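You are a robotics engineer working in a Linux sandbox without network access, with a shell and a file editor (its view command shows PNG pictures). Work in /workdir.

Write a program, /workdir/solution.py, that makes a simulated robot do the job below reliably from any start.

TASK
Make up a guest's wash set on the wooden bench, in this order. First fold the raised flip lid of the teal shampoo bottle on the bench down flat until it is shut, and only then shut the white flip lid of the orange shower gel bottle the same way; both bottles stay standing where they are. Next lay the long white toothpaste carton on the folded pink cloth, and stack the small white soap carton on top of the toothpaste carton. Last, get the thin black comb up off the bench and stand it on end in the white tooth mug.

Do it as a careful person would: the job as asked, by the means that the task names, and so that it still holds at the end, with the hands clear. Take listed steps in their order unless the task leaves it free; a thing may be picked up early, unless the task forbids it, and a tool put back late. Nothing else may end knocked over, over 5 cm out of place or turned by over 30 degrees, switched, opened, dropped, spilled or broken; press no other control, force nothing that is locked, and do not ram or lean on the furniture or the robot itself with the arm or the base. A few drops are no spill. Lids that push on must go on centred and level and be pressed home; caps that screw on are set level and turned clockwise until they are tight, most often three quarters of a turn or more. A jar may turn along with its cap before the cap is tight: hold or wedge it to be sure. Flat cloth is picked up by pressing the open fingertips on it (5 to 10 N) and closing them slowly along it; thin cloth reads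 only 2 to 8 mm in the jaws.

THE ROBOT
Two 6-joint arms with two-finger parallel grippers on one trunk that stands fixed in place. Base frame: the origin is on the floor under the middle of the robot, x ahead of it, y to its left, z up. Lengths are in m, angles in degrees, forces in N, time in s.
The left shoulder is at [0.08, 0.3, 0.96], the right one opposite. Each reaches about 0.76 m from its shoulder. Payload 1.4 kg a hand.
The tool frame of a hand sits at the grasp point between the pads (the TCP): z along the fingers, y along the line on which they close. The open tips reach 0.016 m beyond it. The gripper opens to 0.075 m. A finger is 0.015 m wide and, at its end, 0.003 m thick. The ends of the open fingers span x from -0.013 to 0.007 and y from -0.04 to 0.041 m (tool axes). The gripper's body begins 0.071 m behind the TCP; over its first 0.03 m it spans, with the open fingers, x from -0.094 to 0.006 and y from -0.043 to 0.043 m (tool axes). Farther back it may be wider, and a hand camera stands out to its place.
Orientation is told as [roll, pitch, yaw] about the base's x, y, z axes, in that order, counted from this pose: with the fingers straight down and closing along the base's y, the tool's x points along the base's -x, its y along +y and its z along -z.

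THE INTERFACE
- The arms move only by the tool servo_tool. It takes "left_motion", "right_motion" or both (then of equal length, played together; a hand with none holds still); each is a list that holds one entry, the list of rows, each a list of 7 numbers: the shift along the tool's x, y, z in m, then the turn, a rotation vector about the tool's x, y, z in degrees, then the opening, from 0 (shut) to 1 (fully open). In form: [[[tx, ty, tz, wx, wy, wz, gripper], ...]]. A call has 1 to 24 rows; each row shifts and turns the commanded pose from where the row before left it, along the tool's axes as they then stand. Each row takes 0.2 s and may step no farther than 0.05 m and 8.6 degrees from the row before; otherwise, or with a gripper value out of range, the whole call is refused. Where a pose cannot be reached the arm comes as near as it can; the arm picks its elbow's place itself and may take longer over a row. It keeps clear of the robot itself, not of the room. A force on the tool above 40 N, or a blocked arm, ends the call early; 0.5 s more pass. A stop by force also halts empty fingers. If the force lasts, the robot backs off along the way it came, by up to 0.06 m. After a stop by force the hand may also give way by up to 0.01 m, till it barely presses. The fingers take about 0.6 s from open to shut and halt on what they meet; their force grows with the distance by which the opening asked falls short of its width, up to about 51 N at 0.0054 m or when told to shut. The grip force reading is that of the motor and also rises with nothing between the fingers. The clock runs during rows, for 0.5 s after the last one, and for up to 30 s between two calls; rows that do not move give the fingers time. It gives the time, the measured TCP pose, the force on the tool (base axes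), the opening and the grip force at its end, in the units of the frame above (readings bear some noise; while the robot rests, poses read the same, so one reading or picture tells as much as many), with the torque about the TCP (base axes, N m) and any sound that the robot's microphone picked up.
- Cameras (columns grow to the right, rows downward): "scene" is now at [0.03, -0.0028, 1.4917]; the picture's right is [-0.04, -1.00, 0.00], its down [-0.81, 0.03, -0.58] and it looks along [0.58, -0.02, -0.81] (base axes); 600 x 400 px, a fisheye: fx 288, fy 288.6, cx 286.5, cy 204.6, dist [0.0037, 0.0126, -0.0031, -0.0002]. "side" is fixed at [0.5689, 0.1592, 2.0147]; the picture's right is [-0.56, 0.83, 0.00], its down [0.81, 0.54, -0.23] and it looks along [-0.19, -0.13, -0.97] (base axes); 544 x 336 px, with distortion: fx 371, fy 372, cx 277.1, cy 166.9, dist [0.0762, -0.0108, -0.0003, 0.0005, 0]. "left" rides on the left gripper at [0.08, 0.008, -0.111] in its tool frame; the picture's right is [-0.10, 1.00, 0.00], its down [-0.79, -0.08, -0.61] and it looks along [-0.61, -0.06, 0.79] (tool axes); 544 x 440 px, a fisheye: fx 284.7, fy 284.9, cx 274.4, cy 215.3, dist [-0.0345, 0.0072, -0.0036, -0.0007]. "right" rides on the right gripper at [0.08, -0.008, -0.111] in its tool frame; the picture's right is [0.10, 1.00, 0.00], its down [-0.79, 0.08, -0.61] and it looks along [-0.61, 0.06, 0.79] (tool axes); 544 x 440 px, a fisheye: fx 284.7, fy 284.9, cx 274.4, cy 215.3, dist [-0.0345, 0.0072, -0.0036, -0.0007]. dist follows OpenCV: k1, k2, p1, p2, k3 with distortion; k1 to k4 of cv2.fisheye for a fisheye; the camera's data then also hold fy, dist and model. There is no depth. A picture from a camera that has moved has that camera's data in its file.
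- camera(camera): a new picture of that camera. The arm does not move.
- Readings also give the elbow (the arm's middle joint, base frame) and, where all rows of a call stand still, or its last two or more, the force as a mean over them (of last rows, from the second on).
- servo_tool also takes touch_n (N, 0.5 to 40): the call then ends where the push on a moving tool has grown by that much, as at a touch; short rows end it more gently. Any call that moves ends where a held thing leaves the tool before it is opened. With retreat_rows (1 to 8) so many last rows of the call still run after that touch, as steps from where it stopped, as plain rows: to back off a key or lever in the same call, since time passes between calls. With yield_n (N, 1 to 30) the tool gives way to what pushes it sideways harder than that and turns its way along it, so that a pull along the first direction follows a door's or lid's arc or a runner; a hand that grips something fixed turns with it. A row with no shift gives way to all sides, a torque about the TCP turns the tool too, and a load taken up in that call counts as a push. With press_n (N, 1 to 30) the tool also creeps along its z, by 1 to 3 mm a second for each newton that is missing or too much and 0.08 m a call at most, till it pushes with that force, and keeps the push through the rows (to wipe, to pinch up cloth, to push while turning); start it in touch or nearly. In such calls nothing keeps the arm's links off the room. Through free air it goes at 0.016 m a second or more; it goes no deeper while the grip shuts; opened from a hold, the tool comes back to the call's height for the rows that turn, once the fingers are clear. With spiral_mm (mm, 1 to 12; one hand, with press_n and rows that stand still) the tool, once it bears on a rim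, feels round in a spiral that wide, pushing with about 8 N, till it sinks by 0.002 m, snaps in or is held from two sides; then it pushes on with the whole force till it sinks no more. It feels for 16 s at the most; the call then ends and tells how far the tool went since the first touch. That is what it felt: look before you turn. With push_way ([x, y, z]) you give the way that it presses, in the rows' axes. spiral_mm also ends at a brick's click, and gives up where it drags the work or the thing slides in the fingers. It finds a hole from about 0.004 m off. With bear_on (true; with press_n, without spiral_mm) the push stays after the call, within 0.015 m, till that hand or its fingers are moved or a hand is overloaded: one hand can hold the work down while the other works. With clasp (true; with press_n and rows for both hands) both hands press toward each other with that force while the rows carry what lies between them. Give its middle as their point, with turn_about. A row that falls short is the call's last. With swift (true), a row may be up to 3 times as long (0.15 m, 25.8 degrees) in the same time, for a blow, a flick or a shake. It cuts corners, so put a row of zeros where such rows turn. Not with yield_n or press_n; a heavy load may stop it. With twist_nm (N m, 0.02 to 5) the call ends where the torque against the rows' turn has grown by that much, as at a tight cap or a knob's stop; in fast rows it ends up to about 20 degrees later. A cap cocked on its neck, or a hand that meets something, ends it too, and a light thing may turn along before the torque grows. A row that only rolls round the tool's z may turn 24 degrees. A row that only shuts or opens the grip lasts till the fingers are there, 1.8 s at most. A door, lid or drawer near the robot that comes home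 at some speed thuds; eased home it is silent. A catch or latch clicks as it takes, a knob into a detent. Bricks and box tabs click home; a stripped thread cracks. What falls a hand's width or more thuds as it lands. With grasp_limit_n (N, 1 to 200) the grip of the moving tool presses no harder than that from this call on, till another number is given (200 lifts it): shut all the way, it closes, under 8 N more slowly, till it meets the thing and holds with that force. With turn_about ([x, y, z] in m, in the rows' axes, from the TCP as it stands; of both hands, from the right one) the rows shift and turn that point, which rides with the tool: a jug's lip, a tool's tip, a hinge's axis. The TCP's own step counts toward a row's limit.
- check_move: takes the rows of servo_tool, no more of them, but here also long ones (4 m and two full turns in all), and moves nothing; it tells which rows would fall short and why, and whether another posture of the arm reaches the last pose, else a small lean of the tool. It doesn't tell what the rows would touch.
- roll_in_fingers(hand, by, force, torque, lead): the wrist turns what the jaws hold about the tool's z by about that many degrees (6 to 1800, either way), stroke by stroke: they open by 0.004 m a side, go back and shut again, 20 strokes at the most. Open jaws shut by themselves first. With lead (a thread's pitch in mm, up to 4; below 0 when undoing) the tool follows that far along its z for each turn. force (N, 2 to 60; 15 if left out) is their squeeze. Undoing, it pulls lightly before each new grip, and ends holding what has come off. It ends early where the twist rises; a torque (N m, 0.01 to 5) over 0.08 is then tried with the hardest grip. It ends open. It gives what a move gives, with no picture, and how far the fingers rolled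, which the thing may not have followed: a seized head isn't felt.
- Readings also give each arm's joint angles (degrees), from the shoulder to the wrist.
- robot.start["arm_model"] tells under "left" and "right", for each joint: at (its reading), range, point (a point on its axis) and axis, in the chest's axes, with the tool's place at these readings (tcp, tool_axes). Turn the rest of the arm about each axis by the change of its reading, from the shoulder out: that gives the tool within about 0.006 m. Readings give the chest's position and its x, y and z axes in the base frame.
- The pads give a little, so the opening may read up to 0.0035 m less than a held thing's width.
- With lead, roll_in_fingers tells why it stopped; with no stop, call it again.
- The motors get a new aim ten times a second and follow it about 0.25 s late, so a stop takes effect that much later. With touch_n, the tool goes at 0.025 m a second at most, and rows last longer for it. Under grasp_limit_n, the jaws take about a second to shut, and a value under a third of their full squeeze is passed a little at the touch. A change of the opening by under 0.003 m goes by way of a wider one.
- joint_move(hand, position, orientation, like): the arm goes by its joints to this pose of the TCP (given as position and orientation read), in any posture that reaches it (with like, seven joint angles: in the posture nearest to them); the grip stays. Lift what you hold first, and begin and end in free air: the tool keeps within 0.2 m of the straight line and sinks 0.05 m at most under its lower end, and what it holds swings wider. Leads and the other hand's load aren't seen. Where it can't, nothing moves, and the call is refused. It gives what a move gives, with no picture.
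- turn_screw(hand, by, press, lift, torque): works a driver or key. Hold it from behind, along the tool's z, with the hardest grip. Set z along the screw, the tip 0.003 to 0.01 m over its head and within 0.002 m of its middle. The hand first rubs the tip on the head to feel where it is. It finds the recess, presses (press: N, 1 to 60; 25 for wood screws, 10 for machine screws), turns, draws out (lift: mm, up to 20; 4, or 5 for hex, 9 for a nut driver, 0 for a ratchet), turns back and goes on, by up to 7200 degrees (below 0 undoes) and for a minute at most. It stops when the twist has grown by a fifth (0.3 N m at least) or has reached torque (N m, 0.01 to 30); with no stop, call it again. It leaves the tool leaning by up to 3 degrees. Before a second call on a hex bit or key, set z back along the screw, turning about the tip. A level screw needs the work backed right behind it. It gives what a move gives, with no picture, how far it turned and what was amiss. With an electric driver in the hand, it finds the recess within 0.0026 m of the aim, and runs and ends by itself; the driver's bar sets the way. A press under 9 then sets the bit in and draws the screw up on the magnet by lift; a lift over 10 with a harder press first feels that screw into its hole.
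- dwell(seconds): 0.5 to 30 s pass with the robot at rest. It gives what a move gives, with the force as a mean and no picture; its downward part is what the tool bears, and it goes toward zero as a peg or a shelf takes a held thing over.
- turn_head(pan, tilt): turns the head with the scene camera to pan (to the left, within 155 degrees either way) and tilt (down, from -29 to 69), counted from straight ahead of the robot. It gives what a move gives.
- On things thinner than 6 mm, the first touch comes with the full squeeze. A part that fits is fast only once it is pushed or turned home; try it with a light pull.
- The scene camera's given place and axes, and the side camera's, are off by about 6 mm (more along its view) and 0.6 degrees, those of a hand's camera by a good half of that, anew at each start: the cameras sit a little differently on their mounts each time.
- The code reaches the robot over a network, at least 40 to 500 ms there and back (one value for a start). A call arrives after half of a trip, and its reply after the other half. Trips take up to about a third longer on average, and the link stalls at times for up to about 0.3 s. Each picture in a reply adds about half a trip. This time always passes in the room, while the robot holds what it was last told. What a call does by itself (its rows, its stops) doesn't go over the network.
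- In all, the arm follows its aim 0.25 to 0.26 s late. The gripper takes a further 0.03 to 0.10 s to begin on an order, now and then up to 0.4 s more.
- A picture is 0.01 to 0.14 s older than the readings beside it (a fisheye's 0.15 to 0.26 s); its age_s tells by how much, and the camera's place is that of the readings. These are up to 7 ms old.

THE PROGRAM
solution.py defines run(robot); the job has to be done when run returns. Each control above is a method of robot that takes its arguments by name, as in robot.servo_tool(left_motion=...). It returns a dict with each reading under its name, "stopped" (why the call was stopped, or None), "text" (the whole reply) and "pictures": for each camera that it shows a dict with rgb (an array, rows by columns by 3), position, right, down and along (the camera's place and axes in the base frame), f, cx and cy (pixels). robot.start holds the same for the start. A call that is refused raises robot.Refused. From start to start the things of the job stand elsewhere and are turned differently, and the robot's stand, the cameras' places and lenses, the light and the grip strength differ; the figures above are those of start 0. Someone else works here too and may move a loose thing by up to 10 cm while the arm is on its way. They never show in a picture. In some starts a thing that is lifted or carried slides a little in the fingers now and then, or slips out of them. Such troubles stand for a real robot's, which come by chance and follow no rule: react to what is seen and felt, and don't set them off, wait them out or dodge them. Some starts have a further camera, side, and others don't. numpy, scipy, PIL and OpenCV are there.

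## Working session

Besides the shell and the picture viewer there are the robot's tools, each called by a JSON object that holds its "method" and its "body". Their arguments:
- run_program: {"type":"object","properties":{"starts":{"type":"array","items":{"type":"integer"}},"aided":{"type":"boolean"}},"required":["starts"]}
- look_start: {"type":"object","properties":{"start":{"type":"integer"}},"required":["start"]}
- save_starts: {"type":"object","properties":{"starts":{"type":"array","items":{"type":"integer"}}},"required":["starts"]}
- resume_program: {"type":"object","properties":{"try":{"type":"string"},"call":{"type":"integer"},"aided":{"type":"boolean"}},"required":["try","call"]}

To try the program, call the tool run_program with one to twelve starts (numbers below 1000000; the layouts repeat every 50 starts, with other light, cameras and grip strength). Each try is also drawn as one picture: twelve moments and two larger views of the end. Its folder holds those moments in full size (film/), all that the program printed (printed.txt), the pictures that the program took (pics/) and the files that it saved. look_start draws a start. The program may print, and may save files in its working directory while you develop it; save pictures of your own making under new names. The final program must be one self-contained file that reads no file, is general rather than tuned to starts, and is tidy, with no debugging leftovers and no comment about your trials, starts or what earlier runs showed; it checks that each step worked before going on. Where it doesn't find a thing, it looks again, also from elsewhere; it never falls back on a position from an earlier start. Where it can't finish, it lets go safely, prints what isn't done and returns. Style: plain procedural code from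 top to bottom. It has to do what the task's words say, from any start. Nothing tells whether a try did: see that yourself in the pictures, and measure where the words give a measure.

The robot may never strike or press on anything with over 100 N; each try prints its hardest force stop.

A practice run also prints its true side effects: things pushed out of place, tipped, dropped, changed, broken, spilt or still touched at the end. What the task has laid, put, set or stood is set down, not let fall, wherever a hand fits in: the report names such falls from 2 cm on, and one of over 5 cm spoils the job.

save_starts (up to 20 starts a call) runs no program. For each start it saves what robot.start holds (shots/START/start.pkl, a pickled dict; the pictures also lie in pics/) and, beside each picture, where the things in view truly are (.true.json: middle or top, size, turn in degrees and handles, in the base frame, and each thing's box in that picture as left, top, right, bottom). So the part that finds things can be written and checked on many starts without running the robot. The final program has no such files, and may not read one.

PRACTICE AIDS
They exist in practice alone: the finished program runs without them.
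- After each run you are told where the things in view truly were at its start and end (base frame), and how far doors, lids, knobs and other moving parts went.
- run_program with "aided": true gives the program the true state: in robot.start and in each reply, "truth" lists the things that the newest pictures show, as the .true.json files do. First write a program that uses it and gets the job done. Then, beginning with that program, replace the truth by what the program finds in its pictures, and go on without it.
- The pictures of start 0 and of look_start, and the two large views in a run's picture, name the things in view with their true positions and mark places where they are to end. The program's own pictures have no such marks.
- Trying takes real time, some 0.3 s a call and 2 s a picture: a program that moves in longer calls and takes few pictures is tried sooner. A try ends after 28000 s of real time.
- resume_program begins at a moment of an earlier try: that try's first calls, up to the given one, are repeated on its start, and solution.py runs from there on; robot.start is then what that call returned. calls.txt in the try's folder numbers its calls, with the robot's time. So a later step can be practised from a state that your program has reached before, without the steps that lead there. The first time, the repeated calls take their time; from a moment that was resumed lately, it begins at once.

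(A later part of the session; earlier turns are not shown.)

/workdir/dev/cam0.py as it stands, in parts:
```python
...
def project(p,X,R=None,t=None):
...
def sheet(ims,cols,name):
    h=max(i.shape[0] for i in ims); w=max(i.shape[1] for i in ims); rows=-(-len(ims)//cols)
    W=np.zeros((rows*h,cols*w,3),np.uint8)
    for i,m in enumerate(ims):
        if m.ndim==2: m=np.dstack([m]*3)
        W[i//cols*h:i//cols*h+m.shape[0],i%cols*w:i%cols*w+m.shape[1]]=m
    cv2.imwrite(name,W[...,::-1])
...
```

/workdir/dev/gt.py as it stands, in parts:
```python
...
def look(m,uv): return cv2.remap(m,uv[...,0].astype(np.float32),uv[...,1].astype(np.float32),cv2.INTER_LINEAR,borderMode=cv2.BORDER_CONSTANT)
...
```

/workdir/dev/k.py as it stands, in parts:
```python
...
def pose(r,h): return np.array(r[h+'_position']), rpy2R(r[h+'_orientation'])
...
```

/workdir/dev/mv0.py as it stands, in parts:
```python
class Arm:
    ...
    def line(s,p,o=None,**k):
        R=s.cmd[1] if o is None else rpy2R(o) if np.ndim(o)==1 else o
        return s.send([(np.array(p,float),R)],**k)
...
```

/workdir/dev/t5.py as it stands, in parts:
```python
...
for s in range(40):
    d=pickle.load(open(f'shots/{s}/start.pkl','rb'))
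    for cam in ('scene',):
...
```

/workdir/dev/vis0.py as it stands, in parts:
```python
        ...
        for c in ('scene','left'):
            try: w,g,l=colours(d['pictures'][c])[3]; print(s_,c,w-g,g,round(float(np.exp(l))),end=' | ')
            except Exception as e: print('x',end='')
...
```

```bash
cd /workdir; cut -c1-170 runs/006_start0/out.txt; python3 - <<'E'
import sys; sys.path.insert(0,'dev')
from cam0 import *
L=[e['pic']['rgb'] for e in pickle.load(open('runs/006_start0/log.pkl','rb'))['pics'] if e['tag']=='hand']
sheet([L[i] for i in (0,1,7,8,9,10)],3,'view/a.png')
E
```

```text
hover tip [ 416.2 -165.5  868.7] rpy [  0.6  24.6 -86.5] lag [ 4.  -1.5  2.1] F [-0.4, -0.6, 2.3] gap 0.0561 0.0 None None
z0.006 tip [ 416.  -164.8  859.8] rpy [  0.6  24.6 -86.5] lag [ 3.8 -0.8  2.2] F [0.4, 0.2, 2.6] gap 0.0561 0.1 None None
z0.002 tip [ 414.5 -164.8  855.9] rpy [  0.6  24.6 -86.5] lag [ 2.3 -0.8  2.3] F [0.1, -1.8, 2.5] gap 0.0561 0.2 None None
z-0.002 tip [ 416.  -164.7  855.2] rpy [  1.   24.9 -86.4] lag [ 3.7 -0.7  5.5] F [-0.7, -0.6, 4.2] gap 0.0561 0.0 None None
z-0.007 tip [ 417.2 -162.   854.7] rpy [  1.6  25.5 -86. ] lag [ 4.7  1.8 10. ] F [0.0, -1.1, 4.4] gap 0.0561 0.1 None None
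shut tip [ 418.8 -159.7  855.5] rpy [  2.1  26.4 -86. ] lag [ 6.1  3.9 10.7] F [1.5, -1.4, 2.7] gap 0.0 39.6 None None
    comb {'centre': [0.436, -0.153, 0.852], 'yaw': -85.0, 'tilt': 0, 'foot_top_z': [0.85, 0.854]}
lift tip [ 410.1 -163.2  874.5] rpy [ -1.1  25.6 -87.5] lag [-1.8  0.6 -7.3] F [-3.1, -0.2, -2.6] gap 0.0 39.3 None None
    comb {'centre': [0.436, -0.153, 0.852], 'yaw': -85.0, 'tilt': 0, 'foot_top_z': [0.85, 0.854]}
    comb {'centre': [0.441, -0.151, 0.852], 'yaw': -85.0, 'tilt': 0, 'foot_top_z': [0.85, 0.854]}
hover tip [ 447.5 -209.3  870.5] rpy [  3.7  25.  -85.6] lag [3.2 1.6 3.9] F [-0.4, -0.1, 2.3] gap 0.0564 0.1 None None
z0.006 tip [ 446.7 -209.5  861.5] rpy [  3.5  25.  -85.7] lag [2.5 1.4 3.8] F [0.5, 1.2, 1.4] gap 0.0564 0.1 None None
z0.002 tip [ 446.  -210.   858.8] rpy [  3.5  25.  -85.6] lag [1.8 0.9 5.1] F [-3.3, 0.4, 1.7] gap 0.0564 0.2 None None
z-0.002 tip [ 446.1 -210.1  855.1] rpy [  3.6  25.  -85.6] lag [1.9 0.8 5.4] F [-0.6, 0.9, 2.7] gap 0.0564 0.0 None None
z-0.007 tip [ 446.  -210.1  852.6] rpy [  3.7  25.1 -85.6] lag [1.7 0.8 7.9] F [0.7, -0.1, 4.1] gap 0.0564 0.2 None None
shut tip [ 444.  -208.9  852.3] rpy [  3.4  25.5 -85.7] lag [-0.3  1.9  7.5] F [-1.2, -0.1, 2.8] gap 0.0386 50.7 None None
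    comb {'centre': [0.439, -0.15, 0.852], 'yaw': -86.0, 'tilt': 0, 'foot_top_z': [0.85, 0.855]}
lift tip [ 442.1 -209.7  875.3] rpy [  1.9  25.7 -86.3] lag [-1.8  1.1 -6.5] F [0.1, 0.2, -3.5] gap 0.0386 50.8 None None
    comb {'centre': [0.438, -0.15, 0.875], 'yaw': -86.0, 'tilt': 1, 'foot_top_z': [0.871, 0.878]}
    comb {'centre': [0.443, -0.151, 0.852], 'yaw': -86.0, 'tilt': 0, 'foot_top_z': [0.85, 0.854]}
hover tip [ 462.2 -210.3  887.1] rpy [  1.2  10.3 -86.4] lag [14.9  0.6 21.6] F [3.4, -0.2, 9.4] gap 0.0564 0.1 None None
z0.006 tip [ 465.9 -209.8  885.2] rpy [  2.4  10.2 -86.2] lag [18.3  1.1 28.8] F [1.4, -0.7, 11.1] gap 0.0564 0.1 None None
z0.002 tip [ 467.2 -209.7  884.8] rpy [  3.   10.2 -86.1] lag [19.4  1.2 32.3] F [0.1, -0.2, 12.2] gap 0.0564 0.2 None None
z-0.002 tip [ 468.2 -210.3  884. ] rpy [  3.6  10.3 -86. ] lag [20.2  0.6 35.5] F [0.0, -0.4, 12.4] gap 0.0564 0.0 None None
z-0.007 tip [ 472.4 -209.6  882.9] rpy [  4.7  10.3 -85.8] lag [24.1  1.3 39.5] F [-0.8, -0.1, 14.9] gap 0.0564 0.1 None None
shut tip [ 454.9 -208.2  853. ] rpy [ -0.9  11.3 -87.3] lag [8.1 2.4 9.4] F [-1.4, -0.6, 1.6] gap 0.0 39.5 None None
    comb {'centre': [0.435, -0.149, 0.852], 'yaw': -87.0, 'tilt': 0, 'foot_top_z': [0.85, 0.854]}
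lift tip [ 442.9 -210.4  871.2] rpy [ -4.6  10.8 -87.9] lag [-2.9  0.3 -9.6] F [1.9, -1.2, -4.3] gap 0.0 39.8 None None
    comb {'centre': [0.435, -0.149, 0.852], 'yaw': -88.0, 'tilt': 0, 'foot_top_z': [0.85, 0.854]}
    comb {'centre': [0.435, -0.149, 0.852], 'yaw': -88.0, 'tilt': 0, 'foot_top_z': [0.85, 0.854]}
hover tip [ 440.1 -209.3  869.7] rpy [  0.6  24.6 -86.7] lag [ 1.8 -0.3  3.1] F [-3.9, 1.5, 0.7] gap 0.0558 0.2 None None
z0.006 tip [ 439.5 -209.5  860.8] rpy [  0.5  24.6 -86.7] lag [ 1.3 -0.5  3.1] F [-0.4, 0.7, 1.8] gap 0.0558 0.1 None None
z0.002 tip [ 440.  -209.   857.8] rpy [  0.6  24.6 -86.7] lag [1.7 0.  4.2] F [-0.5, 0.8, 1.4] gap 0.0558 0.0 None None
z-0.002 tip [ 439.4 -208.5  853.1] rpy [  0.4  24.6 -86.7] lag [1.2 0.5 3.5] F [-3.6, -0.5, 2.2] gap 0.0558 0.1 None None
z-0.007 tip [ 440.  -209.1  851. ] rpy [  0.5  24.7 -86.7] lag [ 1.8 -0.1  6.3] F [-0.8, -0.9, 3.7] gap 0.0558 0.0 None None
shut tip [ 439.4 -208.7  851. ] rpy [  0.4  25.1 -86.6] lag [1.2 0.2 6.3] F [-1.4, 1.0, 2.8] gap 0.0389 28.3 None None
    comb {'centre': [0.436, -0.148, 0.852], 'yaw': -87.0, 'tilt': 0, 'foot_top_z': [0.85, 0.854]}
lift tip [ 434.7 -206.7  873.1] rpy [ -1.3  25.3 -87.3] lag [-3.2  2.1 -8.6] F [3.9, -1.2, -2.9] gap 0.0389 28.1 None None
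    comb {'centre': [0.432, -0.148, 0.873], 'yaw': -87.0, 'tilt': 1, 'foot_top_z': [0.87, 0.876]}
end in tool [1.33811210e-01 4.03153408e-17 7.80556669e-02]
up tip [ 372.9 -295.4 1112.9] rpy [  1.3 -64.5  18.5] lag [-0.7 -0.3 -0.2] F [0.2, 2.2, -0.4] gap 0.0389 28.6 None None
    comb {'centre': [0.372, -0.29, 1.049], 'yaw': -50.0, 'tilt': 90, 'foot_top_z': [0.961, 1.137]}
    comb {'centre': [0.505, -0.249, 1.056], 'yaw': -6.0, 'tilt': 89, 'foot_top_z': [0.968, 1.144]}
z0.930 tip [ 512.  -250.9 1076. ] rpy [  0.4 -64.3  20.1] lag [-0.1 -2.1 -1.3] F [2.2, -0.3, 2.8] gap 0.0389 28.4 None None
z0.880 tip [ 511.6 -249.6 1030.7] rpy [ -0.4 -65.1  20.7] lag [-0.6 -0.8  3.2] F [1.4, -1.5, 2.9] gap 0.0389 28.7 None None
z0.868 tip [ 511.6 -249.6 1017.5] rpy [ -0.2 -64.8  20.5] lag [-0.6 -0.8  2. ] F [-2.0, -0.5, 1.4] gap 0.0389 27.7 None None
z0.862 tip [ 512.3 -249.3 1011.6] rpy [ -0.2 -64.8  20.5] lag [ 0.1 -0.5  2.1] F [-0.3, -0.8, 3.0] gap 0.0389 28.5 None None
z0.857 tip [ 512.5 -248.4 1007.4] rpy [ -0.1 -64.8  20.6] lag [0.3 0.4 3. ] F [0.7, -1.2, 1.8] gap 0.0389 28.2 None None
z0.852 tip [ 511.7 -248.4 1001.8] rpy [ -0.1 -64.8  20.6] lag [-0.5  0.4  2.3] F [-0.1, -1.1, 2.9] gap 0.0389 28.3 None None
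    comb {'centre': [0.509, -0.246, 0.94], 'yaw': -9.0, 'tilt': 89, 'foot_top_z': [0.853, 1.028]}
open tip [ 511.9 -249.  1001.7] rpy [ -0.4 -64.7  20.6] lag [-0.3 -0.1  2.2] F [0.3, -0.2, 1.6] gap 0.067 0.0 None None
    comb {'centre': [0.509, -0.247, 0.937], 'yaw': -159.0, 'tilt': 90, 'foot_top_z': [0.85, 1.025]}
    comb {'centre': [0.509, -0.247, 0.937], 'yaw': -159.0, 'tilt': 90, 'foot_top_z': [0.85, 1.025]}
```

View /workdir/view/a.png

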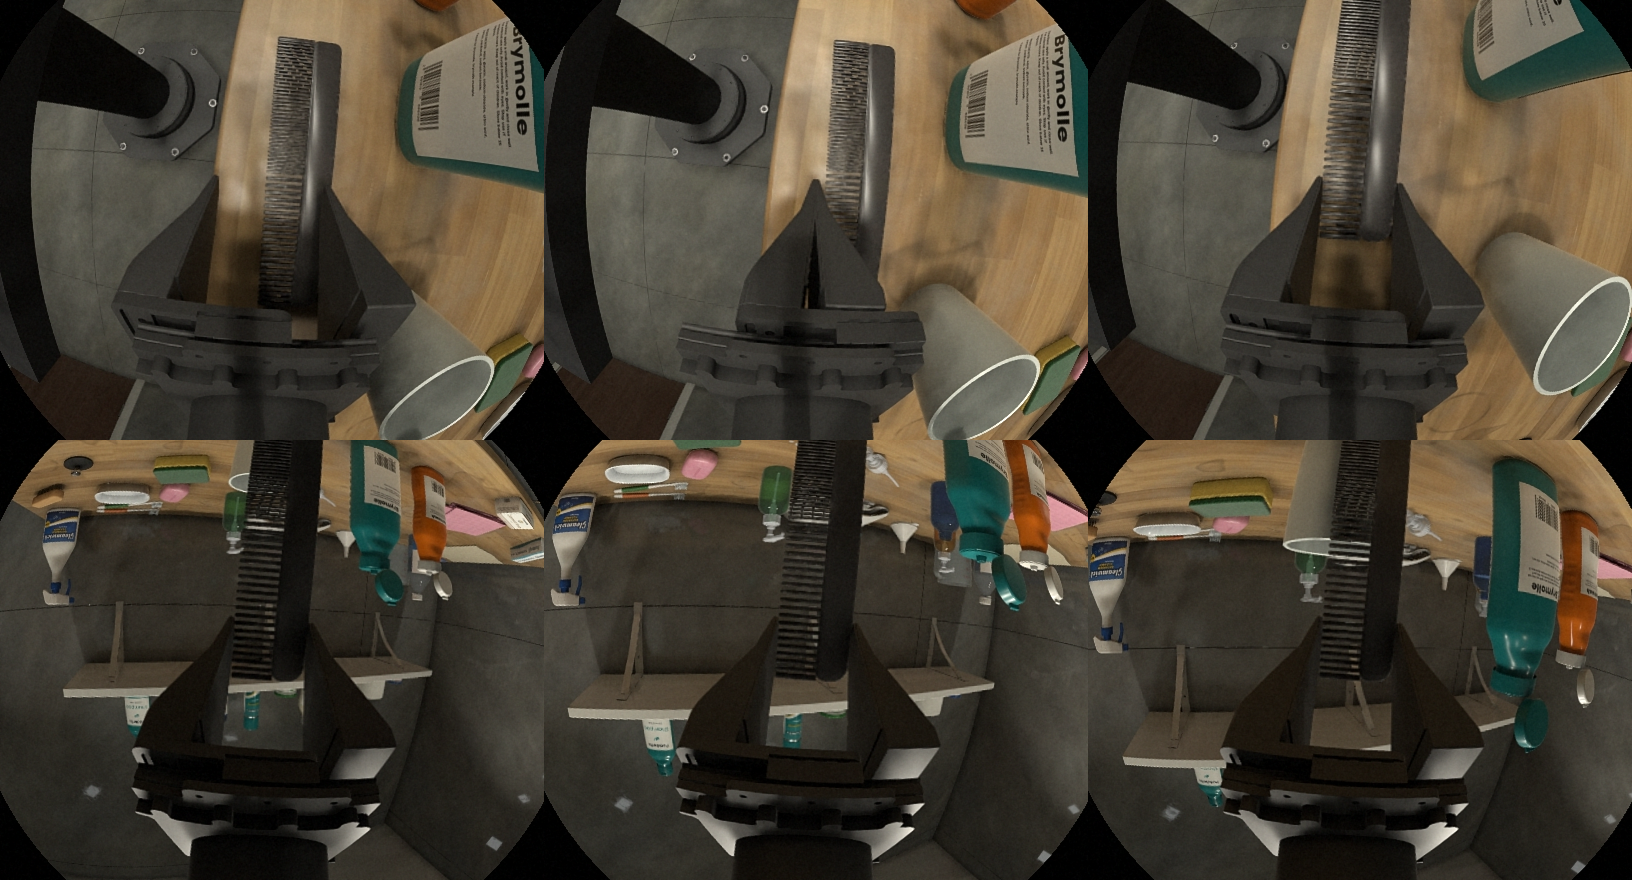

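```bash
cd /workdir
cat > dev/t9.py <<'E'
import sys; sys.path.insert(0,'dev')
from gt import *
ims=[]
for h in('left','right'):
  for sg in (1,-1):
    acc=[[],[]]
    for s in range(40):
        d=pickle.load(open(f'shots/{s}/start.pkl','rb')); p=d['pictures'][h]; P,R=pose(d,h)
        g=cv2.cvtColor(p['rgb'],cv2.COLOR_RGB2GRAY).astype(np.float32)
        Z,A=np.meshgrid(np.arange(.03,-.075,-.00025),np.arange(-.02,.04,.00025),indexing='ij')
        X=np.dstack([A*0+.007,sg*(.03745+A),Z]); acc[0].append(look(g,project(p,X@R.T+P)))
        Z,A=np.meshgrid(np.arange(.03,-.075,-.00025),np.arange(.02,-.1,-.00025),indexing='ij')
        X=np.dstack([A,A*0+sg*.03745,Z]); acc[1].append(look(g,project(p,X@R.T+P)))
    for k,a in enumerate(acc):
        im=np.dstack([np.clip(np.median(a,0)*2.5,0,255).astype(np.uint8)]*3).copy()
        for i in range(0,420,40): cv2.line(im,(0,i),(im.shape[1],i),(90,90,0),1); cv2.putText(im,'%d'%(30-i/4),(0,i-2),0,.35,(255,0,0))
        for i in range(0,im.shape[1],40): cv2.line(im,(i,0),(i,420),(90,90,0),1); cv2.putText(im,'%d'%((i/4-20)*(1-2*k)),(i+1,10),0,.35,(255,0,0))
        ims.append(im)
sheet([np.hstack(ims[i:i+2]) for i in range(0,8,2)],2,'view/a.png')
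E
python3 dev/t9.py
```

```text
(no output)
```

View /workdir/view/a.png

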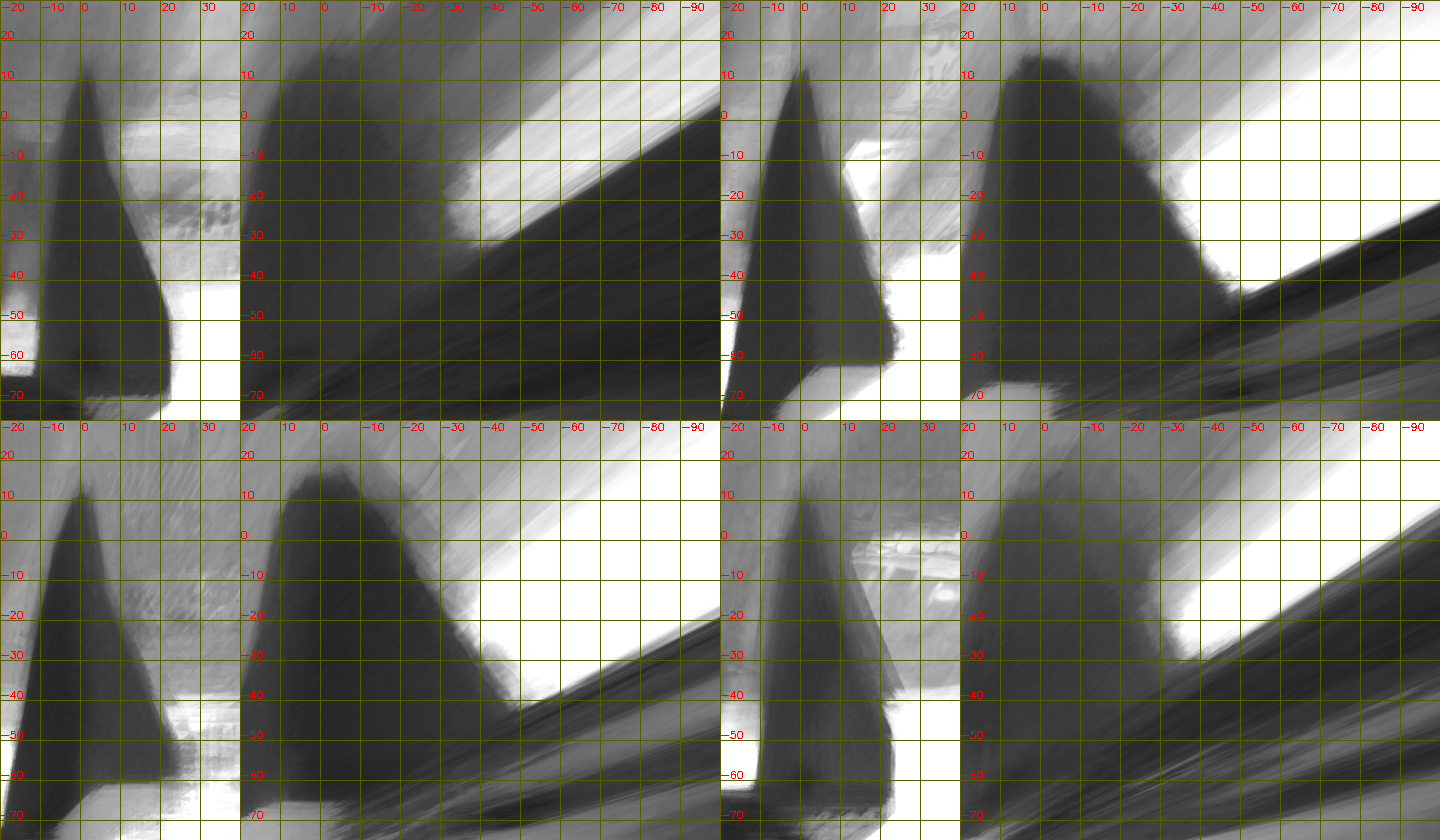

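```bash
cd /workdir; ls; ls dev; cat dev/base0.py dev/kin0.py
```

```text
dev
pics
runs
shots
solution.py
start0
tab.py
tab2.py
view
base0.py
cam0.py
exp2.py
exp3.py
exp4.py
exp_head.py
gt.py
k.py
kin0.py
mv0.py
t1.py
t2.py
t3.py
t4.py
t5.py
t6.py
t7.py
t8.py
t9.py
vis0.py
import numpy as np, cv2, pickle, time, os
from scipy.spatial.transform import Rotation as Rot
DOWN = np.diag([-1.0, 1.0, -1.0])
def rpy2R(o): return Rot.from_euler('xyz', o, degrees=True).as_matrix() @ DOWN
def R2rpy(R): return Rot.from_matrix(R @ DOWN).as_euler('xyz', degrees=True)
def rv(R): return Rot.from_matrix(R).as_rotvec()
def ex(v): return Rot.from_rotvec(v).as_matrix()
def pose(r,h): return np.array(r[h+'_position']), rpy2R(r[h+'_orientation'])
def rows_between(p0,R0,p1,R1,g,step=0.04,ang=7.5):
    w=rv(R0.T@R1); n=max(1,int(np.ceil(max(np.linalg.norm(p1-p0)/step,np.degrees(np.linalg.norm(w))/ang))))
    out=[]
    for i in range(n):
        Ri=R0@ex(w*i/n)
        out.append([float(x) for x in Ri.T@((p1-p0)/n)]+[float(x) for x in np.degrees(w/n)]+[float(g)])
    return out
# ---- kinematics: q = [azimuth, shoulder, elbow, wrist pitch, wrist yaw, roll] in radians
BASE = {'left': np.array([0.06, 0.3, 0.96]), 'right': np.array([0.06, -0.3, 0.96])}
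L0, L1, L2, L3, L4, L5 = 0.02, 0.264, 0.2523, 0.0738, 0.1668, 0.044
LO = np.radians([-140, -88, 6, -74, -88, -118]); HI = np.radians([140, 118, 161, 101.7, 88, 118])
def Rx(a): c,s=np.cos(a),np.sin(a); return np.array([[1,0,0],[0,c,-s],[0,s,c]])
def Ry(a): c,s=np.cos(a),np.sin(a); return np.array([[c,0,s],[0,1,0],[-s,0,c]])
def Rz(a): c,s=np.cos(a),np.sin(a); return np.array([[c,-s,0],[s,c,0],[0,0,1]])
def fk(h,q,full=False):
    A=Rz(q[0]); s=BASE[h]+A[:,0]*L0
    B=A@Ry(q[1]); e=s+B[:,2]*L1
    C=B@Ry(q[2]); w=e+C[:,2]*L2
    D=C@Ry(q[3]); v=w+D[:,2]*L3
    E=D@Rx(q[4]); R=E@Rz(q[5]); p=v+R[:,2]*L4+R[:,0]*L5
    if full: return p,R,[BASE[h],s,e,w,v,v],[A[:,2],A[:,1],A[:,1],A[:,1],D[:,0],R[:,2]]
    return p,R
def ik(h,p,R):
    v=p-R[:,2]*L4-R[:,0]*L5-BASE[h]
    a=np.arctan2(v[1],v[0]); M=Rz(-a)@R
    pitch=np.arctan2(M[0,2],M[2,2])%(2*np.pi); q4=-np.arcsin(np.clip(M[1,2],-1,1))
    N=(Ry(pitch)@Rx(q4)).T@M; q5=np.arctan2(N[1,0],N[0,0])
    r=np.hypot(v[0],v[1])-L0-L3*np.sin(pitch); z=v[2]-L3*np.cos(pitch)
    c=(r*r+z*z-L1*L1-L2*L2)/(2*L1*L2)
    if abs(c)>1: return None
    q2=np.arccos(c); q1=np.arctan2(r,z)-np.arctan2(L2*np.sin(q2),L1+L2*c)
    return np.array([a,q1,q2,pitch-q1-q2,q4,q5])
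def margin(q): return -1 if q is None else min((q-LO).min(),(HI-q).min())
```

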